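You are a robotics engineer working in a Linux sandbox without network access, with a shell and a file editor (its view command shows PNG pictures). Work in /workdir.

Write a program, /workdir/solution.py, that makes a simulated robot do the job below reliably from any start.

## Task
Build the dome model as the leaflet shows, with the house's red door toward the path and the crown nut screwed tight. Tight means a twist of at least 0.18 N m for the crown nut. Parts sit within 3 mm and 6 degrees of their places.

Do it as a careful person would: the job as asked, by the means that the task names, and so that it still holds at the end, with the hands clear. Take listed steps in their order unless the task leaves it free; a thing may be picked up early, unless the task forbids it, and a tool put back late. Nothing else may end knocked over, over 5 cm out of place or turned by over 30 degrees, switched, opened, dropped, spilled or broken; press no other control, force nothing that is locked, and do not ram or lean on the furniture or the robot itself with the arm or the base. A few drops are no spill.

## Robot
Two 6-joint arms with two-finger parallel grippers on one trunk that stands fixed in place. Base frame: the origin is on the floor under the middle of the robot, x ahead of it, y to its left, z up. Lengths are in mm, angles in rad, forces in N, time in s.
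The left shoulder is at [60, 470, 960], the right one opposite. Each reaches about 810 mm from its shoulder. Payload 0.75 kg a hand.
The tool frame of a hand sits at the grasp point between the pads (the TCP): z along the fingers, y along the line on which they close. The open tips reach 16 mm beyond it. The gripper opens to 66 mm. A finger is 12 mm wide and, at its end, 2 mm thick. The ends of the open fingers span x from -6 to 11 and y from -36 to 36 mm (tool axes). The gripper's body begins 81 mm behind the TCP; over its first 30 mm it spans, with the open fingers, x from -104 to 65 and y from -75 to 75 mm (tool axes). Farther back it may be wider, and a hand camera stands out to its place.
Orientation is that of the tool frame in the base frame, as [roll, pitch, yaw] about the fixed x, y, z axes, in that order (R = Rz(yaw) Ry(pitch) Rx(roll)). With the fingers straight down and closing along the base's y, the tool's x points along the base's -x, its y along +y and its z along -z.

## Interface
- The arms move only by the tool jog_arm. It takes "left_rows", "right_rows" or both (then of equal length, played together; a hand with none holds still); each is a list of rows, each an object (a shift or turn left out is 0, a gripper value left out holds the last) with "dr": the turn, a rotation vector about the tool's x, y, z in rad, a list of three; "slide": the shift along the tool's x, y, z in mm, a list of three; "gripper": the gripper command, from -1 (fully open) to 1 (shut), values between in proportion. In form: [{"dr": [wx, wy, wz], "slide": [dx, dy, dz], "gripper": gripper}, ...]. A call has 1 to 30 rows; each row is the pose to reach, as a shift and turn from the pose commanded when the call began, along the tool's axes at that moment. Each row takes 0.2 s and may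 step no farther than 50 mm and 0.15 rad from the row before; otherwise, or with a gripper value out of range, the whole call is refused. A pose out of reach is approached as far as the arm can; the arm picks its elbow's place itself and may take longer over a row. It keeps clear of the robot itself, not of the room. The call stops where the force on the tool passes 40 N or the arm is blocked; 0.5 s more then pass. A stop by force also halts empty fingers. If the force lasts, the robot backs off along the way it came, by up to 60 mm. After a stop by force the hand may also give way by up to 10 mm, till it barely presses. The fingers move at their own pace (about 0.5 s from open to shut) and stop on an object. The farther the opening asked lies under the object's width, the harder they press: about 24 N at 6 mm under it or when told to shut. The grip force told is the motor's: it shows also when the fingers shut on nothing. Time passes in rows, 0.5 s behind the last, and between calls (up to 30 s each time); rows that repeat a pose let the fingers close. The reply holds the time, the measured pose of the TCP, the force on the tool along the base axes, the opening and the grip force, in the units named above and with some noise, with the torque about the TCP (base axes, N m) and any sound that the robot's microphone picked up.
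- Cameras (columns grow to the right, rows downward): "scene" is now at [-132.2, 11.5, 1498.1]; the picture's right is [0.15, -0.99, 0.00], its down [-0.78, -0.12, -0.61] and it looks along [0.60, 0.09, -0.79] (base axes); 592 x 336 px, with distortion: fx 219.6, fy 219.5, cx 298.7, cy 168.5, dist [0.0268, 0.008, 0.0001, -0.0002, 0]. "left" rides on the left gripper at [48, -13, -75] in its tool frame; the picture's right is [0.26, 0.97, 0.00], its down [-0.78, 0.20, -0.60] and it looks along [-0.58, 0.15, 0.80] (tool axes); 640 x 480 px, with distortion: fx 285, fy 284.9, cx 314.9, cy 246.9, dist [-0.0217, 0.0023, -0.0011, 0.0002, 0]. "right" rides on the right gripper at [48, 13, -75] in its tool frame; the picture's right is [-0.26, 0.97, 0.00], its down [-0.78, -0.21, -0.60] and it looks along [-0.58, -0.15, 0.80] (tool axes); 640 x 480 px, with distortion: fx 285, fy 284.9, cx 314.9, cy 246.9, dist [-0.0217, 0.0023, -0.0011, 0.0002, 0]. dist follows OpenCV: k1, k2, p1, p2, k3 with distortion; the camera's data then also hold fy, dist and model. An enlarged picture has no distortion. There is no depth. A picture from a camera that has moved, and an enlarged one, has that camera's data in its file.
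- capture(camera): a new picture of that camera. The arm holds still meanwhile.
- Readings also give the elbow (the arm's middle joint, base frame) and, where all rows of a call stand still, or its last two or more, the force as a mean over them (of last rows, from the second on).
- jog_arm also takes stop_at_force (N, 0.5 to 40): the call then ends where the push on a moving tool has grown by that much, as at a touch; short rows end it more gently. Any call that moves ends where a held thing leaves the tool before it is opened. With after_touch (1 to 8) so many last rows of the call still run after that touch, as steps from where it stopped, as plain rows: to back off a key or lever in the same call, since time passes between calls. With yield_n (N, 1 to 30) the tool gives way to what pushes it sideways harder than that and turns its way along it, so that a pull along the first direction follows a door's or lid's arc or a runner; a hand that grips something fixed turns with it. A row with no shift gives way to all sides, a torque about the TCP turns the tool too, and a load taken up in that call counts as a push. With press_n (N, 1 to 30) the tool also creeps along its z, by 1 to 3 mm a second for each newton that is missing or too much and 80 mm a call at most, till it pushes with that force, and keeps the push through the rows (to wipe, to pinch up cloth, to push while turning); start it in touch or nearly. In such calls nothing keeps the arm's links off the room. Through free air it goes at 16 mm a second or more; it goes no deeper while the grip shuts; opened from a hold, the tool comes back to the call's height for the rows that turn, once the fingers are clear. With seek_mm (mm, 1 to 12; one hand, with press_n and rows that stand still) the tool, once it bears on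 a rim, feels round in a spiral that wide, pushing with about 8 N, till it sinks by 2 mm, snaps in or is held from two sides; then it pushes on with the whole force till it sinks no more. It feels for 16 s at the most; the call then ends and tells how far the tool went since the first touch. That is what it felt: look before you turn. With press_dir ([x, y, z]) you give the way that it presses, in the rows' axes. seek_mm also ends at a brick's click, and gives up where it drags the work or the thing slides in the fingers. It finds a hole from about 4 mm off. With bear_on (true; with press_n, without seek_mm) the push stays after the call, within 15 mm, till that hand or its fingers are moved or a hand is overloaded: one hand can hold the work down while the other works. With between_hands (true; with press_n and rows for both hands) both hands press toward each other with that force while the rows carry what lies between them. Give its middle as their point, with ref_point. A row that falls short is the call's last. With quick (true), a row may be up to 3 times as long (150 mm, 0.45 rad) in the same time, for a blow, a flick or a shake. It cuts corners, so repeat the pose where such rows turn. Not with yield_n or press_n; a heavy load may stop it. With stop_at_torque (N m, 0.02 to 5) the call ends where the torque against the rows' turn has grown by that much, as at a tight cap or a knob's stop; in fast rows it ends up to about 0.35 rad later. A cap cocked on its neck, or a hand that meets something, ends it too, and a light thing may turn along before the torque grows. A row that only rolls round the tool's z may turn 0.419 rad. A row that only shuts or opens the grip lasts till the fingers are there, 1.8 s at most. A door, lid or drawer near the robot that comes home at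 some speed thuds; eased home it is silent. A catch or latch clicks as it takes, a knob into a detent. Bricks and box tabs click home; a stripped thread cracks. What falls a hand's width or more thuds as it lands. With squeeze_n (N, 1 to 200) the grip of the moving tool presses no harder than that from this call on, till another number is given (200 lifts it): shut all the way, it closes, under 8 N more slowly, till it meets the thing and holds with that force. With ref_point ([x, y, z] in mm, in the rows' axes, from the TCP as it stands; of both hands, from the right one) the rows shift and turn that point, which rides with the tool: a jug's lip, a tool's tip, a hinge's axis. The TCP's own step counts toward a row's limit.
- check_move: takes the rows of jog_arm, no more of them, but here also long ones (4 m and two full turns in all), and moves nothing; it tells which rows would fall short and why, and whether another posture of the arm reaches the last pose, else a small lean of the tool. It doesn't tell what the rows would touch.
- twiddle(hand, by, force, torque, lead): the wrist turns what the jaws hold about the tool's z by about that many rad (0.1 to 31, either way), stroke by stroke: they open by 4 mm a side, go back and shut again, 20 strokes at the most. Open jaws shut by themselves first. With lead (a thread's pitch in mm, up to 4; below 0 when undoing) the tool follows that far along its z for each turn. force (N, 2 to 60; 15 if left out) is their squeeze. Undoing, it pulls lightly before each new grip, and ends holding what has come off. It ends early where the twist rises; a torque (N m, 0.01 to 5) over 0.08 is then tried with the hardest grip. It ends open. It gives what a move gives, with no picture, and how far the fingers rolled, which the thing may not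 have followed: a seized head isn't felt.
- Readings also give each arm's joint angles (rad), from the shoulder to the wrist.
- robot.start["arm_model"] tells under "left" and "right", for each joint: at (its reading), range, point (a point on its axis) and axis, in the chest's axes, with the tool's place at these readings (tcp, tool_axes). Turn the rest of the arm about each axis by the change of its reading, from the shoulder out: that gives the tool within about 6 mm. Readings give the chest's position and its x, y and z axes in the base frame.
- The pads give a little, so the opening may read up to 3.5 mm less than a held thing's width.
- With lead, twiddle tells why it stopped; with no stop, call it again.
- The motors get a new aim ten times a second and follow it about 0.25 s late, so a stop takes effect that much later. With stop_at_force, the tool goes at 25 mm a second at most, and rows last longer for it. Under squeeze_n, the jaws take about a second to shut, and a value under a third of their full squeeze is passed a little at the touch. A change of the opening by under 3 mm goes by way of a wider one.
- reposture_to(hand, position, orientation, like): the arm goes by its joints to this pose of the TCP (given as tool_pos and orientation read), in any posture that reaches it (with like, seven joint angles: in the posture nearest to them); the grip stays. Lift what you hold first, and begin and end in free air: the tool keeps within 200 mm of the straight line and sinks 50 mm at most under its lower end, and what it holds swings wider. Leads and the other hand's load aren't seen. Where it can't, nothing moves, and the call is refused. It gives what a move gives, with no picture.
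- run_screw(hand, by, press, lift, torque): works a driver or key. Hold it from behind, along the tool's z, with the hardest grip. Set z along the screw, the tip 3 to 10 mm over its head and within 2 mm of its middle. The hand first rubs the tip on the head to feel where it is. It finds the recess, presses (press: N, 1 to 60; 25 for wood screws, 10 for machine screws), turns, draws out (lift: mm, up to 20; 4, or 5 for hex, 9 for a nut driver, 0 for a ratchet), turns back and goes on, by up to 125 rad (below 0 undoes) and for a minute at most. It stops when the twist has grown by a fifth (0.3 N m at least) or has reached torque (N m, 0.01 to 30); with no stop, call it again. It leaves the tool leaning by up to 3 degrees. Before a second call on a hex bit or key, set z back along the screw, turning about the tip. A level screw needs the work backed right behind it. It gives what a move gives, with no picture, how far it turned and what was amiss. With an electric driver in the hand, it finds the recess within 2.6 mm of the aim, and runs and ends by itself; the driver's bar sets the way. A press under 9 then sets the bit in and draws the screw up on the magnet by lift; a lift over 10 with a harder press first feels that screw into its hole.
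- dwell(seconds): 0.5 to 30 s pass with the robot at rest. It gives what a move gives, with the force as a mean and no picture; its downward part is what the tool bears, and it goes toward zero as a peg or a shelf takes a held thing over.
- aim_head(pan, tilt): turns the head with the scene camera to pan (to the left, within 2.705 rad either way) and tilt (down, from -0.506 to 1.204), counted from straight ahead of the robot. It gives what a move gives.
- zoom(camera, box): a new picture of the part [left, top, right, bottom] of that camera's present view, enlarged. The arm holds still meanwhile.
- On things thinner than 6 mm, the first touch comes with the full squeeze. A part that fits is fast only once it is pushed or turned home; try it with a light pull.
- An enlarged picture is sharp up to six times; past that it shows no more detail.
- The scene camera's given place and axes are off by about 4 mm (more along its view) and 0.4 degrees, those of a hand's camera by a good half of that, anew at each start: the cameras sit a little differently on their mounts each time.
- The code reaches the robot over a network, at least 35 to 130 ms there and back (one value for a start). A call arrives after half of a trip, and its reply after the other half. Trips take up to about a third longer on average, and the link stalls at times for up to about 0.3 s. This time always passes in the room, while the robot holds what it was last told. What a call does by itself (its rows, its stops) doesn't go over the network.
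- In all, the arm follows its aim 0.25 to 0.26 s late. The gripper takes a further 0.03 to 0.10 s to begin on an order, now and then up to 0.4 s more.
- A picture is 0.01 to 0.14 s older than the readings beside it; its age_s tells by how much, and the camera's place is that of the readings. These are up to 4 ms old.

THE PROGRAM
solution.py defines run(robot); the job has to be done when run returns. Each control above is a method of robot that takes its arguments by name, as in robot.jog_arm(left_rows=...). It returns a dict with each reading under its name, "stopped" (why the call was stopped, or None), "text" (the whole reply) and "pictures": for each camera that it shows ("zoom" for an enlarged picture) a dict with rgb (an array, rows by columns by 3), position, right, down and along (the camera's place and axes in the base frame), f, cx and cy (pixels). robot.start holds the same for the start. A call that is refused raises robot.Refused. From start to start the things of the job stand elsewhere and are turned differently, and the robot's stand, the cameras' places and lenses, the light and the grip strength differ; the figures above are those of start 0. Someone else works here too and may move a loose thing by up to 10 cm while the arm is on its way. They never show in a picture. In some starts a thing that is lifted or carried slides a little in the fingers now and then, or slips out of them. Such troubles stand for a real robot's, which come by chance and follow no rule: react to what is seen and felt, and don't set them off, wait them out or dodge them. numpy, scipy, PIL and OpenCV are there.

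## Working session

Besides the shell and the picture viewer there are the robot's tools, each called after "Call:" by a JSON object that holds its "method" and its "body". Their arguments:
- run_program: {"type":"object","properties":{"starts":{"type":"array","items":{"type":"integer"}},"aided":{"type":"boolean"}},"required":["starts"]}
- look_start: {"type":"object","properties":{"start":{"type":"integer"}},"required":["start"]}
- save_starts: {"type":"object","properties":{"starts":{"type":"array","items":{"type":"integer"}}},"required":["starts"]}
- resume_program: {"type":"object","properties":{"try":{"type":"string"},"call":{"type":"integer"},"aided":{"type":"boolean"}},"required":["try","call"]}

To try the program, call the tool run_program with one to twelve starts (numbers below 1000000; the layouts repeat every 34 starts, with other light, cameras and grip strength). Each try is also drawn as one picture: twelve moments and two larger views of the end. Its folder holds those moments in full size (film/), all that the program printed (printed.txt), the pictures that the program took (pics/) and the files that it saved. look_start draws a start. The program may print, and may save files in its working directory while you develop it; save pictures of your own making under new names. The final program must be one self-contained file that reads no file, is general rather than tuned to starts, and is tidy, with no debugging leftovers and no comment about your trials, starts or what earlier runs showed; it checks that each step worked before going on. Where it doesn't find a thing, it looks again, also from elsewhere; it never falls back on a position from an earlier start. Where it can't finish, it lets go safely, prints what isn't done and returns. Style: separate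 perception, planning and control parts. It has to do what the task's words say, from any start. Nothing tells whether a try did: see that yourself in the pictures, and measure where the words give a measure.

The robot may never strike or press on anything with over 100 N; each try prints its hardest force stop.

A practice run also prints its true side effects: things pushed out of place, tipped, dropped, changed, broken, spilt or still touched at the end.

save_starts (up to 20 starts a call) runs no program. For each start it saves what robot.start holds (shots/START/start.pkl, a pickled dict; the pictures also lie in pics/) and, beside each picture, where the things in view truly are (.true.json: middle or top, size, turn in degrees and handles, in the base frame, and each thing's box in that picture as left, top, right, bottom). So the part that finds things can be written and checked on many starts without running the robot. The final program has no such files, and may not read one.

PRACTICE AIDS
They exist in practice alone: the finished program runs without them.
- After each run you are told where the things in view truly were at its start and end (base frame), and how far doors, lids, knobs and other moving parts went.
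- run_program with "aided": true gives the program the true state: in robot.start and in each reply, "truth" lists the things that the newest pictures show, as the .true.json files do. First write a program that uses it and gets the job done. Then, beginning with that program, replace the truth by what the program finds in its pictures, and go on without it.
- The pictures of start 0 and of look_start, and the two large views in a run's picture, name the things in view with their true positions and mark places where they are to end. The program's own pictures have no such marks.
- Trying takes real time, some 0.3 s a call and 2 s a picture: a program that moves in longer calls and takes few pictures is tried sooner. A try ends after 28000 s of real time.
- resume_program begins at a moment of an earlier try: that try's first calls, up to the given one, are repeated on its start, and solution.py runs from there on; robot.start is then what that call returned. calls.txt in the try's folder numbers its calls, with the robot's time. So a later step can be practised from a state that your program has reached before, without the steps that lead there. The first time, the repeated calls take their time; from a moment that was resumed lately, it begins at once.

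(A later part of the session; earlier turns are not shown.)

```bash
cd /workdir; cat src/g_find.py src/h_places.py
```

```text
# =============================================================================
# Perception: finding things whose pose is not known
# =============================================================================

COLOURED = np.flatnonzero((np.linalg.norm(HUES, axis=1) > 0.3) & (BRIGHTNESS > 50))


def likeness(hues, material):
    """How like a coloured material each of some hues is, from 0 to 1."""
    own, size = HUES[material], norm(HUES[material])
    along, across = hues @ own / size ** 2, hues @ (own[1], -own[0]) / size
    return np.clip(np.minimum(4 * along - 1.4, 4.5 - 2.5 * along), 0, 1) / (1 + (across / (0.09 + 0.1 * size)) ** 4)


@functools.lru_cache(None)
def rest_poses(shape):
    """The ways in which a shape can stand or lie on the plane z = 0, with its middle over the origin; upright first."""
    points, weight = shape.mesh.points, shape.cloud.mean(0)
    hull, downs = ConvexHull(points), [] if shape is RIB else [-UP]
    turns = [rot_z(k * 2 * np.pi / (shape.symmetry or 60)) for k in range(shape.symmetry or 60)]
    for plane in hull.equations if shape not in (BASE, RACK, HOOP) else ():
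        down, height = plane[:3], -(plane[:3] @ weight + plane[3])
        under = weight + down * height
        stable = (hull.equations @ np.append(under, 1)).max() < 1e-3 and (shape is not RIB or abs(down[1]) > 0.9)
        if stable and all((turn @ down) @ other < 0.97 for turn in turns for other in downs):
            downs.append(down)
    tilts = [np.diag([1.0, -1, -1]) if down[2] > 0.9999 else turn_between(down, -UP) for down in downs]
    return [pose((*-(R @ shape.centre)[:2], -(points @ R[2]).min()), R) for R in tilts]


def support_height(belief, point):
    """How high above the table a thing stands at a point."""
    if belief.base.known and norm(apply(inv(belief.base.pose), point)[:2]) < BASE_RADIUS:
        return TURF
    xy = apply(inv(belief.rack.pose), point)[:2]
    return PLATE * (belief.rack.known and any(np.all((low < xy + 7) & (xy - 7 < high)) for low, high in RACK_PLATES))


class Search:
    """Looks for a thing in a picture by its colours and outline, where the known things do not explain them."""

    def __init__(self, belief, name, picture):
        self.belief, self.picture = belief, picture
        self.camera = belief.cameras[name].pose @ belief.take_camera(name, picture)
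        self.known = Drawing(picture, self.camera, belief.items(name))
        self.hues = hue_of(picture.smooth * picture.gain)

    def explained(self, material):
        """Where a known thing of about this colour shows."""
        alike = likeness(HUES, material) > 0.15
        return cv2.dilate(alike[self.known.material[self.known.face]].astype(np.uint8), np.ones((5, 5))) > 0

    def blobs(self, shape):
        """The pixels of each patch in the colour of a shape, the largest first."""
        material = MATERIALS.index(shape.material)
        mask = (likeness(self.hues, material) > 0.5) & ~self.explained(material)
        mask = cv2.morphologyEx(mask.astype(np.uint8), cv2.MORPH_CLOSE, np.ones((3, 3)))
        _, labels, stats, _ = cv2.connectedComponentsWithStats(mask)
        largest = 1 + np.argsort(-stats[1:, cv2.CC_STAT_AREA])[:25]
        return [np.argwhere(labels == i)[:, ::-1] for i in largest if stats[i, cv2.CC_STAT_AREA] > 12]

    def at_height(self, rays, z):
        """Where rays in the base's axes meet a level plane."""
        return self.camera[:3, 3] + rays * (z - self.camera[2, 3]) / np.minimum(rays[..., 2:], -0.02)

    def rays(self, pixels):
        return self.picture.rays(pixels) @ self.camera[:3, :3].T

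    def turf_middle(self):
        """The middle of the largest patch of turf, at the distance at which it has the turf's size."""
        for pixels in self.blobs(BASE)[:1]:
            eye = self.camera[:3, 3]
            offsets = self.at_height(self.rays(pixels), eye[2] - 100) - eye
            middle, radius = cv2.minEnclosingCircle(offsets[:, :2].astype(np.float32))
            return eye + np.append(middle, -100) * (BASE_RADIUS - 5) / radius
        return None

    def spots(self, shape):
        """Points on the table at which there is enough of a shape's colour."""
        spots, table = [], self.belief.table.pose[:3, 3]
        for pixels in self.blobs(shape):
            middle = (pixels.min(0) + pixels.max(0)) / 2
            point = self.at_height(self.rays(middle), table[2] + min(shape.centre[2], 60))
            area = len(pixels) * (norm(point - self.camera[:3, 3]) / self.picture.f) ** 2
            within = 170 < point[0] < table[0] + 280 and abs(point[1] - table[1]) < 720
            if within and area > 120 and all(norm(point - spot) > 0.5 * shape.radius for spot in spots):
                spots.append(point)
        return spots

    def window(self, point, radius, size, materials):
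        """A view straight at a ball of twice a radius: its lens, its pose and the evidence for each material.

        The evidence is 1 where the colour shows, -1 where it lacks and 0 where the picture cannot tell.
        """
        ray = point - self.camera[:3, 3]
        view = pose(self.camera[:3, 3], turn_between(self.camera[:3, 2], unit(ray)) @ self.camera[:3, :3])
        lens = Lens((4 * size + 1,) * 2, size * norm(ray) / radius, (2 * size,) * 2)
        rays = lens.rays(np.moveaxis(np.indices(lens.size)[::-1], 0, -1)) @ (inv(self.camera) @ view)[:3, :3].T
        pixels = self.picture.project(rays)
        index, hues = self.known.index(pixels), hue_of(self.picture.colours(pixels))
        depth = apply(inv(self.camera), point)[2] - 0.4 * radius
        shows = self.picture.inside(pixels) & (self.known.nearness[index] * depth < 1)
        evidence = {}
        for material in materials:
            shown = np.where(shows, 2 * likeness(hues, material) - 1, 0)
            evidence[material] = np.where(self.explained(material)[index], np.minimum(shown, 0), shown).astype(np.float32)
        return lens, view, evidence

    def best_of(self, thing, rest, point, yaws):
        """Slides the outlines of a thing, turned by each yaw, over the picture: (score, yaw, its middle)."""
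        belief, shape = self.belief, thing.shape
        riders = [other for other in belief.kit if thing in other.carriers and other.found]
        parts = [(part.mesh, inv(thing.pose) @ part.pose) for part in [thing, *riders]]
        materials = np.intersect1d(np.concatenate([mesh.materials for mesh, _ in parts]), COLOURED)
        floor = belief.table.pose[2, 3] + support_height(belief, point) * (shape not in (BASE, RACK))
        point = self.at_height(point - self.camera[:3, 3], floor + apply(rest, shape.centre)[2])
        size = 50 if shape.radius > 70 else 26
        lens, view, evidence = self.window(point, 1.1 * shape.radius + 4, size, materials)
        small = Lens((2 * size + 1,) * 2, lens.f, (size, size))
        any_colour = np.maximum(np.maximum.reduce(list(evidence.values())), 0)
        best = (-np.inf, 0.0, point)
        for yaw in yaws:
            T = pose((*point[:2], floor), rot_z(yaw)) @ rest
            drawing = Drawing(small, view, [(mesh, T @ local) for mesh, local in parts])
            shown, covered = drawing.material[drawing.face], (drawing.face > 0).astype(np.uint8)
            rim = cv2.dilate(covered, np.ones((9, 9))) - cv2.dilate(covered, np.ones((3, 3)))
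            pairs = [(-any_colour, rim)] + [(evidence[material], shown == material) for material in materials]
            scores = sum(cv2.matchTemplate(image, mask.astype(np.float32), cv2.TM_CCORR) for image, mask in pairs)
            _, score, _, at = cv2.minMaxLoc(scores)
            score /= np.isin(shown, materials).sum() + 1
            if score > best[0]:
                best = (score, yaw, self.at_height(view[:3, :3] @ lens.rays(np.add(at, size)), point[2]))
        return best

    def guesses(self, thing, point, rests):
        """For each way of resting, the best (score, pose) of a thing near a point."""
        shape, guesses = thing.shape, []
        for rest in rests:
            symmetry = shape.symmetry if abs(rest[2, 2]) > 0.999 else 1
            yaws = np.arange(0, 360 / symmetry, 10) * DEG if symmetry else np.zeros(1)
            score, yaw, middle = self.best_of(thing, rest, point, yaws)
            if score > -0.1:
                score, yaw, middle = self.best_of(thing, rest, middle, yaw + np.arange(-4, 5) * 3 * DEG if symmetry else yaws)
            guesses.append((score, pose(middle - apply(rest, shape.centre)[2] * UP, rot_z(yaw)) @ rest))
        return guesses


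def admit(belief, name, picture, thing, guesses):
    """Fits the best guesses of a thing's pose to a picture and keeps the best that holds; tells whether one did.

    Colours do not tell how the mast is turned about its shaft, so it is tried in several turns.
    """
    before, P, parent = belief.snapshot(), belief.P, thing.parent
    floor = 0.1 if thing.shape in (BASE, RACK) else 3
    least = max(0.25, max(score for score, _ in guesses) - 0.15)
    turns = np.arange(0, 60, 12) * DEG if thing.shape is MAST else [0]
    best, outcome = 0.0, None
    for score, T in [(score, T @ pose(R=rot_z(turn))) for score, T in guesses for turn in turns if score > least]:
        belief.P = P.copy()
        belief.put(thing, belief.table, inv(belief.table.pose) @ T, np.zeros(6))
        tilt = floor / 3 if T[2, 2] > 0.999 else 3
        belief.loosen(thing, spread((5, 5, floor), (tilt, tilt, 5)), inv(T) @ pose(thing.middle))
        fit = Fit(belief, name, picture).run([thing])
        if fit.saw(thing, 14) and score + fit.results[thing].overall > best:
            best, outcome = score + fit.results[thing].overall, (belief.snapshot(), belief.P)
        belief.restore(before)
    thing.found = outcome is not None
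    state, belief.P = outcome or (before, P)
    thing.parent = belief.table if thing.found else parent
    belief.restore(state)
    return thing.found


def door_side(fit, house):
    """1 if a picture shows the door where it is believed to be, -1 if on the other side, 0 if it cannot tell."""
    drawing = Drawing(fit.picture, fit.camera_pose, fit.belief.items(fit.name))
    T = inv(fit.camera_pose) @ house.pose
    for side in (1, -1):
        points = apply(T, [(x, -17 * side, z) for x in (-3, 0, 3) for z in range(10, 24, 2)])
        pixels = fit.picture.project(points)
        free = fit.picture.inside(pixels) & (np.abs(1 / (drawing.nearness[drawing.index(pixels)] + 1e-9) - points[:, 2]) < 5)
        if side * T[:3, 1] @ unit(points[0]) > 0.2 and free.sum() >= 9:
            hues = hue_of(fit.picture.colours(pixels[None, free]))
            red, yellow = (likeness(hues, MATERIALS.index(name)).mean() for name in ("red", "yellow"))
            if abs(red - yellow) > 0.5:
                return side if red > yellow else -side
    return 0
# =============================================================================
# Planning: the places of the leaflet
# =============================================================================

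EDGE_RADIUS = {HOUSE: 17, ROOF: 14, MAST: 6}
COVERS = {HOUSE: (ROOF,), ROOF: (RIB,), TREE: (RIB,), MAST: (RIB,), RIB: (HOOP, NUT), HOOP: (NUT,)}


class Place:
    """Where a part goes: its pose in another thing, and how far above this it meets the rim."""

    def __init__(self, name, shape, parent, local, entry):
        self.name, self.shape, self.parent, self.local, self.entry = name, shape, parent, local, entry

    @property
    def pose(self):
        return self.parent.pose @ self.local

    @property
    def aim(self):
        """The pose in which the part is brought in."""
        return self.pose

    @property
    def marks(self):
        """The things that tell where the place is."""
        return [self.parent, *self.parent.carriers]

    def seat(self, thing):
        """The nearest of the poses in which a thing sits here, in the parent's frame."""
        turn = yaw_of(inv(self.pose) @ thing.pose)
        return self.local @ pose(R=rot_z(turn - wrap(turn, 2 * np.pi / (thing.shape.symmetry or 3600))))

    def offset(self, thing):
        return inv(self.parent.pose @ self.seat(thing)) @ thing.pose

    def misfit(self, thing):
        """How far a thing is from this place, as a share of the 3 mm and 6 degrees that are allowed."""
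        T, centre = self.offset(thing), thing.shape.centre
        return max(norm(apply(T, centre) - centre) / 3, norm(rotvec(T)) / (6 * DEG))

    def stray(self, offset):
        """How far to the side the part's leading edge is, at an offset from its aim."""
        return norm(offset[:2, 3]) + EDGE_RADIUS.get(self.shape, 0) * abs(yaw_of(offset))


class RibPlace(Place):
    """A rib's foot goes into a socket of the base, its top into a slot of the mast."""

    MOUTH = rib_point(RIB_INNER, np.arccos(24 / RIB_INNER))

    def __init__(self, name, base, mast, turn):
        super().__init__(name, RIB, base, pose(RIB_RADIUS * heading(turn) + TURF * UP, rot_z(turn)), 14.0)
        self.mast = mast

    @property
    def aim(self):
        """Turned toward the slot as it stands, and leaning back so that the foot goes in first."""
        slots = [24 * heading(turn) + 133 * UP for turn in RIB_TURNS]
        slots = apply(inv(self.pose) @ self.mast.pose, slots)
        x, y, _ = slots[np.argmax(slots[:, 0])]
        return self.pose @ pose(R=rot_z(np.clip(y / x, -2.5 * DEG, 2.5 * DEG)) @ rot_y(1.5 * DEG))

    @property
    def marks(self):
        return [self.parent, self.mast]

    def stray(self, offset):
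        return max(norm(offset[:2, 3]), 0.8 * abs(apply(offset, self.MOUTH)[1]))


class NutPlace(Place):
    """The nut is set on the start of the thread; it is in its place anywhere down the thread."""

    def __init__(self, name, mast):
        super().__init__(name, NUT, mast, pose((0, 0, THREAD_START)), STUD_TOP - THREAD_START)

    def seat(self, thing):
        height = (inv(self.pose) @ thing.pose)[2, 3]
        return shifted(super().seat(thing), UP * np.clip(height, THREAD_END - THREAD_START, 0))


def leaflet(belief):
    """The places, in the order of the leaflet's steps; the far ribs come before the near ones."""
    base, (house,), (mast,) = belief.base, belief.all_of(HOUSE), belief.all_of(MAST)
    return [Place("house", HOUSE, base, pose((*FRAME_AT, TURF), rot_z(-np.pi / 2)), 5.5),
            Place("roof", ROOF, house, pose((0, 0, 25.2)), 6.8),
            Place("right tree", TREE, base, pose((*TREE_AT[1], TURF)), 12.5),
            Place("left tree", TREE, base, pose((*TREE_AT[0], TURF)), 12.5),
            Place("mast", MAST, base, pose((0, 0, TURF)), 24),
            *[RibPlace(f"rib {n}", base, mast, turn) for n, turn in enumerate(RIB_TURNS[[5, 0, 4, 1, 3, 2]], 1)],
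            Place("hoop", HOOP, base, pose((0, 0, 103.7)), 12),
            NutPlace("crown nut", mast)]
```

```bash
cd /workdir; cat src/f_belief.py
```

```text
# =============================================================================
# Perception: what is known about the arms, the cameras and the things
# =============================================================================

def spread(shift, turn):
    """Standard deviations of a twist; each argument is one number or three, the turn in degrees."""
    return np.concatenate([np.broadcast_to(shift, 3), np.broadcast_to(turn, 3) * DEG])


class Frame:
    """A pose that is known in a parent frame, up to a small twist."""

    def __init__(self, parent, local, index):
        self.parent, self.local, self.index = parent, local, index

    @property
    def pose(self):
        return self.local if self.parent is None else self.parent.pose @ self.local

    def jacobian(self, size):
        """The twist of this frame, in its own axes, for each unknown."""
        J = np.zeros((6, size)) if self.parent is None else adjoint(inv(self.local)) @ self.parent.jacobian(size)
        J[:, self.index] += np.eye(6)
        return J

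    def state(self):
        return self.local

    def restore(self, state, step):
        self.local = state @ from_twist(step[self.index])


class Thing(Frame):
    """A frame with a shape. It counts as long as it is found, together with all that it stands on."""

    def __init__(self, parent, local, index, shape):
        super().__init__(parent, local, index)
        self.shape, self.mesh, self.found = shape, shape.mesh, False

    @property
    def carriers(self):
        return [self.parent, *self.parent.carriers] if isinstance(self.parent, Thing) else []

    @property
    def known(self):
        return all(thing.found for thing in [self, *self.carriers])

    @property
    def middle(self):
        return apply(self.pose, self.shape.centre)


class ArmFrame:
    """Where a tool truly is: its joints differ from their readings by an offset, a sag and some play."""

    OFFSET = np.full(6, 0.022)
    SAG = np.array([0, 0.003, 0.004, 0.01, 0.015, 0.01])
    PLAY = np.array([1.3, 1.3, 1.6, 2.5, 2.5, 2.5]) * 1e-3

    def __init__(self, side, index):
        self.side, self.index = side, index
        self.errors = np.zeros((3, 6))
        self.read = self.load = None
        self.width = 66.0

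    def error(self, load):
        return self.errors[0] + self.errors[1] * load + self.errors[2]

    @property
    def joints(self):
        return self.read + self.error(self.load)

    @property
    def pose(self):
        return tool_pose(self.side, self.joints)

    def reading_for(self, joints):
        """What the motors read when the joints truly stand so."""
        return joints - self.error(arm_load(self.side, joints))

    def jacobian(self, size):
        J, A = np.zeros((6, size)), arm_jacobian(self.side, self.joints)
        J[:, self.index] = np.hstack([A, A * self.load, A])
        return J

    def state(self):
        return self.errors

    def restore(self, state, step):
        self.errors = state + step[self.index].reshape(3, 6)


class Belief:
    """A Kalman filter over all frames."""

    def __init__(self, start, lenses):
        self.frames = []
        self.P = np.zeros((0, 0))
        self.arms, self.cameras, self.mounts, self.biases = {}, {}, {}, {}
        for side in SIDES:
            arm = self.arms[side] = ArmFrame(side, self.grow(np.r_[ArmFrame.OFFSET, ArmFrame.SAG, ArmFrame.PLAY]))
            self.frames.append(arm)
            T, told = read_pose(start, side), lenses[side].told
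            self.mounts[side] = pose(CAMERA_AT[side], (inv(T) @ told)[:3, :3])
            self.biases[side] = told[:3, 3] - apply(T, CAMERA_AT[side])
            self.cameras[side] = self.add(arm)
            self.put(self.cameras[side], arm, self.mounts[side], spread(3.0, 0.25))
        self.cameras["scene"], self.table = self.add(None), self.add(None)
        self.kit = [self.add(self.table, shape) for shape in KIT]
        self.base, self.rack = self.kit[:2]
        for k, rib in enumerate(self.all_of(RIB)):
            self.put(rib, self.rack, pose((0, (k - 2.5) * RACK_PITCH, PLATE), rot_z(np.pi)), spread((1, 1, 0.3), 1))
        self.take_readings(start)

    @property
    def things(self):
        return [thing for thing in self.kit if thing.known]

    @property
    def missing(self):
        return [thing for thing in self.kit if not thing.found]

    def all_of(self, shape):
        return [thing for thing in self.kit if thing.shape is shape]

    def grow(self, sigmas):
        size = len(self.P)
        self.P = np.pad(self.P, (0, len(sigmas)))
        index = np.arange(size, len(self.P))
        self.P[index, index] = np.square(sigmas)
        return index

    def add(self, parent, shape=None):
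        index = self.grow(np.zeros(6))
        frame = Frame(parent, np.eye(4), index) if shape is None else Thing(parent, np.eye(4), index, shape)
        self.frames.append(frame)
        return frame

    def mount_scene(self, lens):
        self.mounts["scene"] = lens.told
        self.put(self.cameras["scene"], None, lens.told, spread((4, 4, 6), 0.45))

    def put(self, frame, parent, local, sigmas):
        """Forgets what was known of a frame and gives it a new pose."""
        frame.parent, frame.local, frame.found = parent, local, True
        self.P[frame.index] = self.P[:, frame.index] = 0
        self.loosen(frame, sigmas)

    def loosen(self, frame, sigmas, at=None):
        """Lets a frame have moved by so much, along the axes of a pose in it."""
        A = np.eye(6) if at is None else adjoint(at)
        self.P[np.ix_(frame.index, frame.index)] += (A * np.square(sigmas)) @ A.T

    def attach(self, frame, parent):
        """Hands a frame over to another parent, where it is."""
        F = np.eye(len(self.P))
        F[frame.index] = self.relative(frame, parent)
        frame.parent, frame.local = parent, inv(parent.pose) @ frame.pose
        self.P = F @ self.P @ F.T

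    def lose(self, thing):
        if thing.parent in self.arms.values():
            self.attach(thing, self.table)
        thing.found = False

    def held(self, arm):
        return [thing for thing in self.things if thing.parent is arm]

    def relative(self, frame, other):
        """The twist of a frame against another, in its own axes, for each unknown."""
        size = len(self.P)
        return frame.jacobian(size) - adjoint(inv(frame.pose) @ other.pose) @ other.jacobian(size)

    def covariance(self, frame, other, point=(0, 0, 0)):
        """Covariance, along the base axes, of a point of a frame against another frame."""
        J = frame.pose[:3, :3] @ np.c_[np.eye(3), -skew(point)] @ self.relative(frame, other)
        return J @ self.P @ J.T

    def doubt(self, frame, other, point=(0, 0, 0)):
        """Its standard deviation in the worst direction."""
        return float(np.sqrt(max(np.linalg.eigvalsh(self.covariance(frame, other, point))[-1], 0)))

    def take_readings(self, reply):
        """Follows the arms to their new readings; the farther they went, the less is known of their play."""
        for side, arm in self.arms.items():
            read = solve_joints(side, read_pose(reply, side))
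            if arm.read is not None:
                moved = np.abs(read - arm.read).max()
                kept, play = np.exp(-moved / 0.8 - 0.03 * min(moved / 0.01, 1)), arm.index[12:]
                arm.errors = arm.errors * [[1], [1], [kept]]
                self.P[play] *= kept
                self.P[:, play] *= kept
                self.P[play, play] += (1 - kept ** 2) * ArmFrame.PLAY ** 2
            arm.read, arm.load, arm.width = read, arm_load(side, read), float(reply[side + "_width"])

    def take_camera(self, name, picture):
        """Gives the pose of a picture in its camera's frame; an arm may have crept since its reading."""
        told = self.mounts[name]
        if name in self.arms:
            arm = self.arms[name]
            T = tool_pose(name, arm.read)
            told = T @ told
            arm.read = solve_joints(name, shifted(T, picture.told[:3, 3] - told[:3, 3] - self.biases[name]))
        return pose(R=told[:3, :3].T @ picture.told[:3, :3])

    def snapshot(self):
        return [frame.state() for frame in self.frames]

    def restore(self, snapshot, step=None):
        step = np.zeros(len(self.P)) if step is None else step
        for frame, state in zip(self.frames, snapshot):
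            frame.restore(state, step)

    def robot_items(self):
        """The meshes of both arms with their poses; a camera's own housing comes under its name."""
        items = []
        for side, arm in self.arms.items():
            T = arm.pose
            items += [(FINGERS[sign], T @ pose((0, sign * arm.width / 2, 0)), None) for sign in (1, -1)]
            items += [(HAND_MESH, T, None), (CAMERA_MESH[side], T, side)]
            items += [(LINK_MESH, link, None) for link in link_poses(side, arm.joints)]
        return items

    def items(self, camera_name):
        """All that a camera may see."""
        return ([(thing.mesh, thing.pose) for thing in self.things]
                + [(mesh, T) for mesh, T, owner in self.robot_items() if owner != camera_name])


def read_pose(reply, side):
    return pose(reply[side + "_tool_pos"], Rotation.from_euler("xyz", reply[side + "_orientation"]).as_matrix())


# =============================================================================
# Perception: fitting the belief to a picture
# =============================================================================

LEAST_QUALITY = {NUT.mesh: 0.25, HOUSE.mesh: 0.35, TREE.mesh: 0.35}


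class Finger:
    """A finger as something to be fitted."""

    def __init__(self, arm, sign):
        self.arm, self.mesh, self.local = arm, FINGERS[sign], pose((0, sign * arm.width / 2, 0))

    @property
    def pose(self):
        return self.arm.pose @ self.local

    def jacobian(self, size):
        return adjoint(inv(self.local)) @ self.arm.jacobian(size)


class Match:
    """The edges of one thing in one picture, and how they move with the unknowns."""

    def __init__(self, fit, drawing, thing):
        self.thing = thing
        self.T = inv(fit.camera_pose) @ thing.pose
        self.edges = Edges(drawing, thing.mesh, self.T)
        self.link = fit.belief.relative(thing, fit.camera)
        self.quality = self.overall = 0.0
        if len(self.edges):
            self.J = self.edges.jacobian(self.T)[1]
            self.middle = self.edges.points.mean(0)

    def __len__(self):
        return len(self.edges)

    @property
    def good(self):
        return self.quality > LEAST_QUALITY.get(self.thing.mesh, 0.45)

    def plain_count(self):
        return int(self.edges.plain.sum())

    def pixel_doubt(self, P):
        """Standard deviation of the edges' offsets in the picture."""
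        variance = np.einsum("ni,ij,nj->n", self.J, self.link @ P @ self.link.T, self.J)
        return float(np.sqrt(max(np.percentile(variance, 85), 0)))

    def shift_link(self):
        """The shift of the thing's middle in the picture, for each unknown."""
        x, y, z = apply(self.T, self.middle)
        lens = self.edges.picture.f / z * np.array([[1, 0, -x / z], [0, 1, -y / z]])
        return lens @ self.T[:3, :3] @ np.c_[np.eye(3), -skew(self.middle)] @ self.link

    def best_shift(self, mean, covariance):
        """Slides the edges over the picture; gives the best shift, its step and how well it matched."""
        edges = self.edges
        reach = np.minimum(3.5 * np.sqrt(np.diag(covariance)) + 2, 160)
        step = max(1.5, reach.max() / 22)
        shifts = np.stack(np.meshgrid(*[np.arange(-r, r + step, step) for r in reach]), -1).reshape(-1, 2)
        penalty = np.einsum("ni,ij,nj->n", shifts, np.linalg.inv(covariance + np.eye(2)), shifts)
        shifts, penalty = shifts[penalty < 13] + mean, penalty[penalty < 13]
        chosen = np.flatnonzero(edges.plain) if self.plain_count() >= 15 else np.arange(len(edges))
        chosen = chosen[::1 + len(chosen) // 110]
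        at, gap = edges.pixel[chosen, None] + shifts, edges.normal[chosen, None] * (0.7 * step + 1.5)
        score = edges.strength(edges.picture.colours(at - gap), edges.picture.colours(at + gap), chosen).mean(0)
        best = np.argmax(score - 0.008 * penalty)
        return shifts[best], step, score[best]

    def information(self, step, sigma):
        """What the edges say about the unknowns after a step; errors that all edges share limit it."""
        gap, weight = settle(self.J @ (self.link @ step), self.places, self.strengths, sigma)
        plain = self.edges.plain
        self.overall = float(weight.mean())
        self.quality = float(weight[plain].mean()) if plain.sum() >= 10 else self.overall
        weight = weight * np.where(plain, 1, 0.5) / max(sigma, 1.0) ** 2
        H, b = self.J.T @ (self.J * weight[:, None]), self.J.T @ (weight * gap)
        seen = apply(self.T, self.middle)
        ray, distance = self.T[:3, :3].T @ unit(seen), norm(seen)
        shared = np.diag(spread(np.hypot(0.08, 0.2 * distance / self.edges.picture.f), 0.12) ** 2)
        shared[:3, :3] += np.outer(ray, ray) * (distance * (0.001 + 0.25 / (self.edges.pixel.std(0).max() + 1))) ** 2
        A = adjoint(pose(self.middle))
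        damp = np.linalg.inv(np.eye(6) + H @ A @ shared @ A.T)
        return self.link.T @ damp @ H @ self.link, self.link.T @ damp @ b


class Fit:
    """Corrects the belief by one picture; results holds the match of each thing in view."""

    def __init__(self, belief, name, picture):
        self.belief, self.name, self.picture = belief, name, picture
        self.camera, self.turn = belief.cameras[name], belief.take_camera(name, picture)
        self.results = {}

    @property
    def camera_pose(self):
        return self.camera.pose @ self.turn

    def matches(self, things):
        drawing = Drawing(self.picture, self.camera_pose, self.belief.items(self.name))
        found = [Match(self, drawing, thing) for thing in things if self.in_view(thing)]
        return sorted([match for match in found if len(match) >= 14], key=lambda match: -match.plain_count())

    def in_view(self, thing):
        points = apply(inv(self.camera_pose) @ thing.pose, thing.mesh.points)
        pixels = self.picture.project(points[points[:, 2] > NEAR])
        return len(pixels) > 0 and np.all(pixels.max(0) > 0) and np.all(pixels.min(0) < self.picture.size)

    def slide(self, matches):
        """A first, coarse step; gives it with the covariance that is left."""
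        step, P = np.zeros(len(self.belief.P)), self.belief.P
        for match in matches:
            link = match.shift_link()
            covariance = link @ P @ link.T
            if np.trace(covariance) > 5:
                shift, grain, score = match.best_shift(link @ step, covariance)
                if score > 0.25:
                    gain = P @ link.T @ np.linalg.inv(covariance + np.eye(2) * (0.5 * grain + 0.7) ** 2)
                    step, P = step + gain @ (shift - link @ step), P - gain @ link @ P
        return step, P

    def refine(self, matches, step, P):
        """Pulls the edges onto their matches; gives the whole step and the covariance that is left."""
        prior, more = self.belief.P, np.zeros(len(step))
        for match in matches:
            match.reach = int(np.clip(3 * match.pixel_doubt(P) + 2, 4, 24))
            match.places, match.strengths = match.edges.search(match.reach)
        for share in (1, 0.8, 0.6, 0.45, 0.3, 0.15, 0, 0):
            H, b = np.zeros_like(prior), np.zeros(len(step))
            for match in matches:
                more_H, more_b = match.information(more, 0.9 * (match.reach / 1.6) ** share)
                H, b = H + more_H, b + more_b
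            P = np.linalg.solve(np.eye(len(H)) + prior @ H, prior)
            more = P @ (b + H @ (step + more)) - step
        return step + more, (P + P.T) / 2, max(np.abs(m.J @ (m.link @ more)).max() for m in matches)

    def run(self, things, rounds=4):
        belief, before = self.belief, self.belief.snapshot()
        matches = self.matches(things)
        step, P = self.slide(matches)
        stale = step.any()
        for _ in range(rounds):
            if stale:
                belief.restore(before, step)
                matches = self.matches(things)
            if not matches:
                break
            step, P, moved = self.refine(matches, step, P)
            if moved < 3:
                break
            stale = True
        self.results.update({match.thing: match for match in matches})
        good = [match.thing for match in matches if match.good]
        if good and len(good) == len(matches):
            belief.restore(before, step)
            belief.P = P
            return self
        belief.restore(before)
        return self.run(good, rounds) if good else self

    def showed(self, thing, least):
        """The thing should show with at least so many plain edge points."""
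        return thing in self.results and self.results[thing].plain_count() >= least

    def saw(self, thing, least=20):
        return self.showed(thing, least) and self.results[thing].good

    def missed(self, thing, least=25):
        """The thing should have shown, and there is hardly a trace of it."""
        return self.showed(thing, least) and self.results[thing].quality < 0.17
```

```bash
cd /workdir; for s in 0 2 4; do echo "=== $s"; grep -nE "swing|stroke|   nut |!!|\] !" runs/030_start$s/log.txt | cut -c1-150 | awk 'NR<=70'; done | head -230
```

```text
=== 0
420:   [560] ! stopped in row 5 (right hand): the held thing left the tool; the commanded pose is now the measured one
421:!! [560] Setback: the right arm stopped: stopped in row 5 (right hand): the held thing left the tool; the commanded pose is now the measured one
435:   nut True 144.16 mast [ 0.26 -0.14 17.86  0.07 -0.16] base [-1.43  6.06  0.09]
436:   swing left -45.0 710.0 645.0 right
437:   [582] stroke 65 to 645 twist -0.04 w 25.2 23.8 [ 0.3  -0.16  1.22]
439:   nut True 143.94 mast [ 0.24 -0.16 17.86  0.   -0.17] base [-1.17  5.93  0.  ]
440:   [585] stroke 65 to 645 twist -0.08 w 23.6 24.3 [ 0.4   1.73 -1.68]
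442:   nut True 143.76 mast [ 0.31 -0.18 17.84 -0.15  0.16] base [-1.6   5.97 -0.1 ]
443:   [588] stroke 65 to 645 twist -0.14 w 25.1 23.8 [ 0.42 -0.   -0.38]
445:   nut True 143.51 mast [ 0.3  -0.18 17.75 -0.07 -0.02] base [-1.82  5.96 -0.09]
446:   [591] stroke 65 to 645 twist -0.01 w 24.0 24.5 [-0.39  1.21 -1.07]
448:   nut True 143.38 mast [ 0.37 -0.21 17.89 -0.14 -0.67] base [-1.99  6.16 -0.05]
449:   [594] stroke 65 to 645 twist -0.06 w 25.0 24.1 [-0.25  1.1   0.31]
451:   nut True 143.07 mast [ 0.3  -0.18 17.79 -0.09 -0.41] base [-1.95  6.   -0.01]
452:   [597] stroke 65 to 645 twist -0.07 w 24.6 24.0 [ 0.2   1.54 -1.69]
454:   nut True 142.92 mast [ 0.26 -0.16 17.78  0.1  -0.08] base [-1.95  6.05 -0.07]
455:   [601] stroke 65 to 645 twist -0.08 w 23.6 23.8 [0.94 1.2  0.19]
457:   nut True 142.68 mast [ 0.24 -0.15 17.76  0.07  0.34] base [-1.85  6.19 -0.06]
458:   [604] stroke 65 to 645 twist -0.01 w 25.2 23.6 [0.12 0.39 0.38]
460:   nut True 142.59 mast [ 0.3  -0.19 17.76  0.25 -0.04] base [-1.97  6.28 -0.1 ]
461:   [607] stroke 65 to 645 twist -0.10 w 23.6 24.2 [0.95 0.25 0.76]
463:   nut True 142.33 mast [ 0.24 -0.16 17.67  0.11  0.04] base [-1.85  6.21 -0.05]
464:   [610] stroke 65 to 645 twist -0.14 w 25.2 24.0 [ 0.82  1.17 -1.33]
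466:   nut True 142.19 mast [ 0.27 -0.17 17.78 -0.1  -0.1 ] base [-1.83  6.47 -0.03]
467:   [613] stroke 65 to 645 twist -0.09 w 24.1 23.5 [-0.45  0.83 -1.37]
469:   nut True 142.01 mast [ 0.29 -0.18 17.73  0.13 -0.39] base [-1.91  6.44 -0.03]
470:   [616] stroke 65 to 645 twist 0.05 w 25.0 23.6 [ 1.4   0.39 -0.64]
472:   nut True 141.82 mast [ 0.22 -0.14 17.65  0.1   0.39] base [-1.76  6.3  -0.04]
473:   [619] stroke 65 to 645 twist -0.09 w 24.5 23.6 [ 0.6  -0.5   0.13]
475:   nut True 141.64 mast [ 0.25 -0.15 17.72  0.06 -0.2 ] base [-1.7   6.39 -0.03]
476:   [623] stroke 65 to 645 twist 0.08 w 23.6 23.9 [ 0.05 -0.22 -1.37]
478:   nut True 141.56 mast [ 0.24 -0.16 17.75 -0.02 -0.49] base [-1.65  6.33  0.07]
479:   [626] stroke 65 to 645 twist -0.09 w 25.2 23.9 [-0.49  0.29  0.85]
481:   nut True 141.41 mast [ 0.27 -0.18 17.74  0.12 -0.52] base [-1.88  6.3   0.06]
482:   [629] stroke 65 to 645 twist -0.08 w 23.8 23.7 [-0.03  1.04 -1.31]
484:   nut True 141.26 mast [ 0.2  -0.14 17.71  0.17 -0.26] base [-1.71  6.27 -0.  ]
485:   [632] stroke 65 to 645 twist -0.08 w 25.1 23.6 [ 0.59 -0.29  0.14]
487:   nut True 141.06 mast [ 0.19 -0.12 17.73  0.19 -0.07] base [-1.8   6.07 -0.  ]
488:!! [635] Setback: the fingers came off the nut
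502:   nut True 140.88 mast [ 0.18 -0.03 17.73  0.01 -0.08] base [-1.42  5.64  0.11]
503:   swing left -45.0 710.0 645.0 right
504:   [656] stroke 65 to 645 twist -0.16 w 25.1 23.8 [ 0.47  0.95 -1.54]
506:   nut True 140.87 mast [ 0.27 -0.08 17.91 -0.29 -0.42] base [-1.07  6.53  0.07]
507:   [659] stroke 65 to 645 twist -0.19 w 23.6 24.2 [-0.67  0.58 -1.4 ]
509:   nut True 140.61 mast [ 0.3  -0.09 17.94 -0.66 -0.94] base [-1.58  6.11  0.04]
510:   [663] stroke 65 to 645 twist -0.08 w 25.1 23.8 [-0.04  0.14  0.11]
512:   nut True 139.97 mast [ 0.16 -0.   17.66 -0.05 -0.22] base [-1.7   5.03 -0.04]
513:   [666] stroke 65 to 645 twist -0.10 w 24.2 24.3 [-0.28  1.13 -1.14]
515:   nut True 139.98 mast [ 0.2  -0.01 17.8   0.1  -0.32] base [-1.73  5.   -0.05]
516:   [669] stroke 65 to 645 twist -0.12 w 24.5 24.2 [ 0.45  1.01 -1.22]
518:   nut True 139.92 mast [ 0.17 -0.02 17.63  0.02 -0.06] base [-1.79  5.01 -0.01]
519:   [672] stroke 65 to 645 twist -0.00 w 25.1 23.5 [ 0.57  0.62 -0.04]
521:   nut True 139.61 mast [ 0.15 -0.01 17.68  0.41  0.11] base [-1.57  5.22 -0.03]
522:   [675] stroke 65 to 645 twist 0.02 w 23.6 24.1 [ 0.66  0.23 -0.17]
524:   nut True 139.56 mast [ 0.18 -0.03 17.67  0.18  0.04] base [-1.54  5.41 -0.03]
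525:   [678] stroke 65 to 645 twist -0.00 w 25.2 24.0 [-0.03  0.27 -0.36]
527:   nut True 139.44 mast [ 0.21 -0.04 17.67  0.1  -0.21] base [-1.78  5.62 -0.03]
528:   [684] stroke 65 to 645 twist -0.13 w 23.5 23.4 [-0.09  1.53 -1.61]
530:   nut True 139.05 mast [ 0.23 -0.05 17.66 -0.15 -0.5 ] base [-1.86  5.77  0.  ]
531:   [687] stroke 65 to 645 twist -0.10 w 25.2 23.7 [ 0.27  0.44 -0.41]
533:   nut True 138.96 mast [ 0.18 -0.03 17.6   0.14 -0.07] base [-1.79  5.36 -0.04]
534:   [690] stroke 65 to 645 twist -0.08 w 24.2 23.8 [ 0.62  0.86 -0.39]
536:   nut True 138.79 mast [ 0.12  0.   17.62  0.31  0.31] base [-1.66  5.33  0.1 ]
537:!! [693] Setback: the fingers came off the nut
551:   nut True 138.72 mast [ 0.33 -0.18 17.77  0.08 -0.29] base [-1.49  5.77  0.05]
552:   swing left -45.0 710.0 645.0 right
553:   [714] stroke 44 to 666 twist -0.14 w 25.1 23.8 [ 0.43  0.05 -1.3 ]
554:   [715] stroke 8 to 658 twist -0.15 w 25.1 24.4 [ 0.18  0.13 -1.44]
555:   [716] stroke 8 to 650 twist -0.04 w 25.1 23.4 [ 0.3  -0.1  -1.41]
557:   nut True 138.59 mast [ 0.3  -0.17 17.85  0.09 -0.21] base [-1.35  5.69  0.02]
=== 2
74:!! [103] Setback: the left hand lost sight of the roof
410:!! [544] Setback: the right fingers did not close on the nut as planned
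451:   nut True 144.3 mast [-0.07  0.19 17.67 -0.06 -0.01] base [-2.71  2.68 -0.38]
452:   swing left 0.0 479.99999999999994 180.0 right
453:   [609] stroke 300 to 180 twist 0.03 w 25.1 22.1 [-0.88  0.14 -0.53]
455:   nut True 143.43 mast [-0.07  0.16 17.68  0.05 -0.43] base [-3.21  2.52 -0.47]
456:   [616] stroke 300 to 180 twist 0.04 w 23.4 22.1 [ 0.33 -0.26  1.34]
458:   nut True 142.55 mast [-0.08  0.16 17.65 -0.1  -0.63] base [-3.26  2.54 -0.38]
459:   [623] stroke 300 to 180 twist 0.00 w 25.1 22.9 [-0.2   1.15 -1.79]
461:   nut True 141.77 mast [-0.08  0.15 17.62 -0.35 -0.3 ] base [-2.51  3.03 -0.5 ]
462:   [630] stroke 300 to 180 twist 0.06 w 23.8 23.0 [-0.41 -0.73  0.34]
464:   nut True 140.9 mast [-0.09  0.19 17.52  0.41 -0.39] base [-2.55  2.85 -0.47]
465:   [638] stroke 300 to 180 twist 0.07 w 25.1 22.2 [-0.75  1.06 -1.45]
467:   nut True 140.06 mast [-0.08  0.17 17.75 -0.37 -0.06] base [-3.12  2.61 -0.51]
468:   [645] stroke 300 to 180 twist 0.06 w 23.8 23.0 [-0.5   0.91 -1.46]
470:   nut True 139.27 mast [-0.08  0.18 17.83 -0.04 -0.01] base [-3.13  2.53 -0.51]
471:   [652] stroke 240 to 240 twist 0.05 w 24.8 22.4 [ 0.56  1.63 -0.35]
472:   [653] stroke 8 to 232 twist 0.06 w 24.8 22.1 [ 0.64  1.22 -0.34]
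473:   [654] stroke 8 to 224 twist 0.03 w 24.8 22.2 [ 0.86  1.05 -0.4 ]
474:   [655] stroke 8 to 216 twist 0.03 w 24.8 22.3 [ 0.45  1.26 -0.08]
475:   [656] stroke 8 to 208 twist 0.02 w 24.8 21.9 [ 0.6   1.09 -0.21]
476:   [657] stroke 8 to 200 twist 0.02 w 24.8 22.2 [ 0.61  0.88 -0.29]
477:   [658] stroke 8 to 192 twist 0.06 w 24.8 21.8 [ 0.38  0.76 -0.3 ]
478:   [659] stroke 8 to 184 twist 0.06 w 24.8 21.6 [ 0.14  0.68 -0.28]
480:   nut False 138.44 mast [-0.08  0.17 17.72 -0.17 -0.35] base [-3.3   2.47 -0.51]
481:   [664] stroke 8 to 292 twist -0.02 w 24.8 22.1 [ 0.34  1.49 -0.71]
482:   [665] stroke 8 to 284 twist 0.05 w 23.8 23.0 [-0.02  1.15 -0.97]
483:   [666] stroke 8 to 276 twist 0.03 w 23.8 23.1 [-0.25  0.92 -1.07]
484:   [667] stroke 8 to 268 twist 0.06 w 23.8 23.5 [-0.24  0.93 -1.1 ]
485:   [668] stroke 8 to 260 twist 0.01 w 23.8 23.7 [-0.24  1.45 -1.14]
486:   [669] stroke 8 to 252 twist 0.06 w 23.8 23.2 [ 0.07  1.13 -1.01]
487:   [670] stroke 8 to 244 twist 0.08 w 23.8 23.1 [ 0.23  0.99 -0.81]
488:   [671] stroke 8 to 236 twist 0.03 w 23.8 23.3 [-0.09  1.32 -0.87]
489:   [672] stroke 8 to 228 twist 0.05 w 23.8 23.2 [-0.23  1.58 -1.04]
490:   [673] stroke 8 to 220 twist 0.06 w 23.8 23.0 [-0.01  1.39 -0.84]
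491:   [674] stroke 8 to 212 twist 0.10 w 23.8 23.1 [ 0.15  1.36 -0.7 ]
492:   [675] stroke 8 to 204 twist 0.18 w 23.8 23.0 [ 0.14  1.35 -1.  ]
493:   [676] stroke 8 to 196 twist 0.27 w 23.8 22.7 [ 0.16  1.42 -1.05]
494:   [677] stroke 8 to 188 twist 0.39 w 23.8 22.8 [-0.3   1.62 -0.78]
496:   nut False 138.2 mast [-0.02  0.06 17.65 -0.14 -0.33] base [-3.33  3.4  -0.86]
497:   [681] stroke 8 to 292 twist 0.04 w 24.8 20.7 [ 0.09  0.91 -2.  ]
498:   [682] stroke 8 to 284 twist 0.05 w 23.4 22.8 [-0.5   1.25 -1.82]
499:   [683] stroke 8 to 276 twist 0.32 w 23.8 22.8 [-0.25  1.66 -1.83]
501:   nut True 138.16 mast [-0.04  0.1  17.65  0.11 -0.26] base [-3.66  3.   -0.78]
508:!! [696] The model is built and the crown nut is tight.
=== 4
410:!! [531] Setback: the right hand does not see the nut where it was
450:   nut True 144.02 mast [ 0.01 -0.02 17.83  0.    0.08] base [-9.38  3.33 -0.04]
451:   swing right -45.0 460.0 355.0 left
452:   [589] stroke 105 to 355 twist -0.11 w 23.7 19.4 [-0.97  0.76 -1.64]
454:   nut False 143.73 mast [ 0.02 -0.01 17.71 -0.02 -0.2 ] base [-8.86  3.77 -0.31]
455:   [594] stroke 105 to 355 twist -0.07 w 23.7 19.0 [-0.15  0.61  0.34]
457:   nut True 143.48 mast [ 0.   -0.   17.62 -0.16  0.09] base [-8.98  3.73 -0.32]
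458:   [599] stroke 105 to 355 twist -0.01 w 25.0 19.0 [-0.34  0.63 -1.59]
460:   nut False 143.18 mast [ 0.01 -0.   17.64 -0.15 -0.02] base [-9.01  3.6  -0.35]
461:   [604] stroke 105 to 355 twist -0.05 w 25.3 21.9 [-0.99  0.71 -1.04]
463:   nut True 142.96 mast [-0.01  0.   17.68 -0.18  0.01] base [-9.1   3.62 -0.36]
464:   [609] stroke 105 to 355 twist -0.08 w 23.7 19.8 [-0.56  0.42 -0.98]
466:   nut True 142.64 mast [ 0.06 -0.01 17.62 -0.08 -0.42] base [-9.29  3.86 -0.12]
467:   [616] stroke 105 to 355 twist 0.03 w 24.8 21.3 [-0.27  0.24 -1.75]
469:   nut True 142.32 mast [ 0.08 -0.02 17.75 -0.17 -0.21] base [-9.4   3.81 -0.13]
470:   [622] stroke 105 to 355 twist -0.02 w 25.3 19.4 [-0.38  0.09 -1.55]
472:   nut True 142.07 mast [ 0.02 -0.01 17.66 -0.06 -0.21] base [-9.23  3.51 -0.31]
473:   [627] stroke 105 to 355 twist -0.04 w 23.7 19.3 [-1.01  0.95 -1.63]
475:   nut False 141.79 mast [ 0.03 -0.01 17.55 -0.16 -0.18] base [-9.3   3.38 -0.29]
476:   [632] stroke 105 to 355 twist 0.05 w 24.5 20.0 [-1.07  0.94 -1.83]
478:   nut False 141.49 mast [ 0.04 -0.01 17.61 -0.21  0.01] base [-9.28  3.36 -0.29]
479:   [637] stroke 105 to 355 twist -0.05 w 25.3 20.8 [-1.86  0.24 -1.73]
481:   nut True 141.18 mast [ 0.04 -0.01 17.71 -0.01 -0.46] base [-9.46  3.26 -0.19]
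482:   [644] stroke 105 to 355 twist -0.05 w 23.7 19.0 [-0.52  0.58 -1.65]
484:   nut True 140.94 mast [ 0.01 -0.   17.72 -0.14 -0.07] base [-9.31  3.1  -0.35]
485:   [649] stroke 105 to 355 twist -0.06 w 23.7 17.6 [-0.81  1.4   0.68]
487:   nut True 140.73 mast [-0.02  0.   17.61 -0.27  0.31] base [-8.99  3.36 -0.33]
488:   [654] stroke 105 to 355 twist 0.01 w 25.0 21.0 [-1.16  0.77 -1.79]
490:   nut True 140.44 mast [ 0.01 -0.01 17.63 -0.24  0.  ] base [-9.14  3.34 -0.37]
491:   [659] stroke 105 to 355 twist -0.10 w 25.3 22.1 [-0.73  0.52 -1.69]
493:   nut True 140.18 mast [ 0.01 -0.01 17.59 -0.11 -0.19] base [-9.31  3.13 -0.34]
494:   [665] stroke 105 to 355 twist -0.12 w 23.7 18.9 [-1.44  0.85 -1.68]
496:   nut True 139.87 mast [ 0.02 -0.01 17.64 -0.06 -0.32] base [-9.33  3.15 -0.26]
497:   [670] stroke 105 to 355 twist 0.00 w 24.8 18.5 [-1.58  0.49 -1.77]
499:   nut False 139.58 mast [ 0.01 -0.   17.63 -0.11 -0.12] base [-9.14  3.07 -0.4 ]
500:   [675] stroke 105 to 355 twist 0.00 w 25.3 19.6 [-1.41  1.08 -1.38]
502:   nut False 139.29 mast [-0.02  0.01 17.61 -0.22 -0.11] base [-9.08  3.07 -0.44]
503:   [680] stroke 105 to 355 twist -0.03 w 23.7 20.3 [-0.38  1.02 -1.72]
505:   nut False 139.0 mast [-0.03  0.   17.69 -0.27 -0.27] base [-8.77  3.15 -0.49]
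506:!! [681] Setback: the nut does not show on the stud
508:   [683] ! stopped in row 5 (right hand): the held thing left the tool; the commanded pose is now the measured one
509:!! [683] Setback: the right arm stopped: stopped in row 5 (right hand): the held thing left the tool; the commanded pose is now the measured one
523:   nut True 139.03 mast [ 0.1  -0.15 17.59 -0.1   0.02] base [-9.25  3.91  0.08]
524:   swing right -40.0 455.0 355.0 left
525:   [708] stroke 100 to 355 twist 0.01 w 23.7 19.5 [-0.55  0.37 -1.63]
527:   nut True 138.87 mast [ 0.12 -0.15 17.68 -0.19 -0.4 ] base [-9.13  3.75 -0.11]
528:   [713] stroke 96 to 359 twist 0.01 w 23.7 20.7 [-0.72  0.67 -1.76]
530:   nut True 138.68 mast [ 0.12 -0.15 17.72 -0.29 -0.05] base [-9.08  4.06 -0.18]
531:   [717] stroke 27 to 428 twist 0.07 w 23.7 20.8 [-1.51 -1.24 -1.91]
532:   [718] stroke 8 to 420 twist -0.04 w 23.7 20.5 [-1.6  -1.05 -1.88]
533:   [719] stroke 8 to 412 twist -0.02 w 23.7 21.3 [-1.67 -1.13 -1.96]
534:   [720] stroke 8 to 404 twist -0.11 w 23.7 21.0 [-1.94 -1.26 -1.65]
535:   [721] stroke 8 to 396 twist -0.13 w 23.7 21.2 [-1.06 -0.3  -2.16]
536:   [722] stroke 8 to 388 twist -0.06 w 23.7 21.0 [-1.24 -0.94 -2.24]
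537:   [723] stroke 8 to 380 twist -0.06 w 23.7 20.8 [-1.09 -0.19 -1.97]
538:   [724] stroke 8 to 372 twist -0.12 w 23.7 20.9 [-1.02 -0.42 -2.26]
539:   [725] stroke 8 to 364 twist -0.04 w 23.7 21.2 [-0.98 -0.44 -2.21]
540:   [726] stroke 8 to 356 twist -0.03 w 23.7 20.9 [-0.68 -0.24 -2.  ]
542:   nut True 138.34 mast [ 0.12 -0.15 17.69 -0.07 -0.21] base [-9.13  4.26 -0.16]
543:   [730] stroke 8 to 447 twist 0.08 w 23.7 19.4 [-1.01 -1.06 -1.79]
544:   [731] stroke 8 to 439 twist 0.01 w 23.7 19.3 [-1.06 -0.82 -1.66]
545:   [732] stroke 8 to 431 twist 0.08 w 23.7 20.0 [-1.59 -1.33 -1.59]
546:   [733] stroke 8 to 423 twist 0.17 w 24.2 20.9 [-1.33 -1.59 -1.63]
547:   [734] stroke 8 to 415 twist 0.19 w 24.8 20.2 [-1.85 -1.96 -1.63]
548:   [735] stroke 8 to 407 twist 0.14 w 25.3 22.1 [-1.94 -1.46 -1.69]
549:   [736] stroke 8 to 399 twist -0.02 w 25.3 19.2 [-1.78 -0.92 -2.03]
550:   [737] stroke 8 to 391 twist -0.07 w 24.6 16.9 [-1.79 -1.14 -1.77]
551:   [738] stroke 8 to 383 twist -0.06 w 23.7 19.4 [-1.84 -0.59 -1.9 ]
552:   [739] stroke 8 to 375 twist 0.27 w 24.0 20.5 [-2.   -0.19 -1.8 ]
553:   [740] stroke 8 to 367 twist 0.19 w 24.8 20.1 [-2.36 -0.34 -1.65]
```

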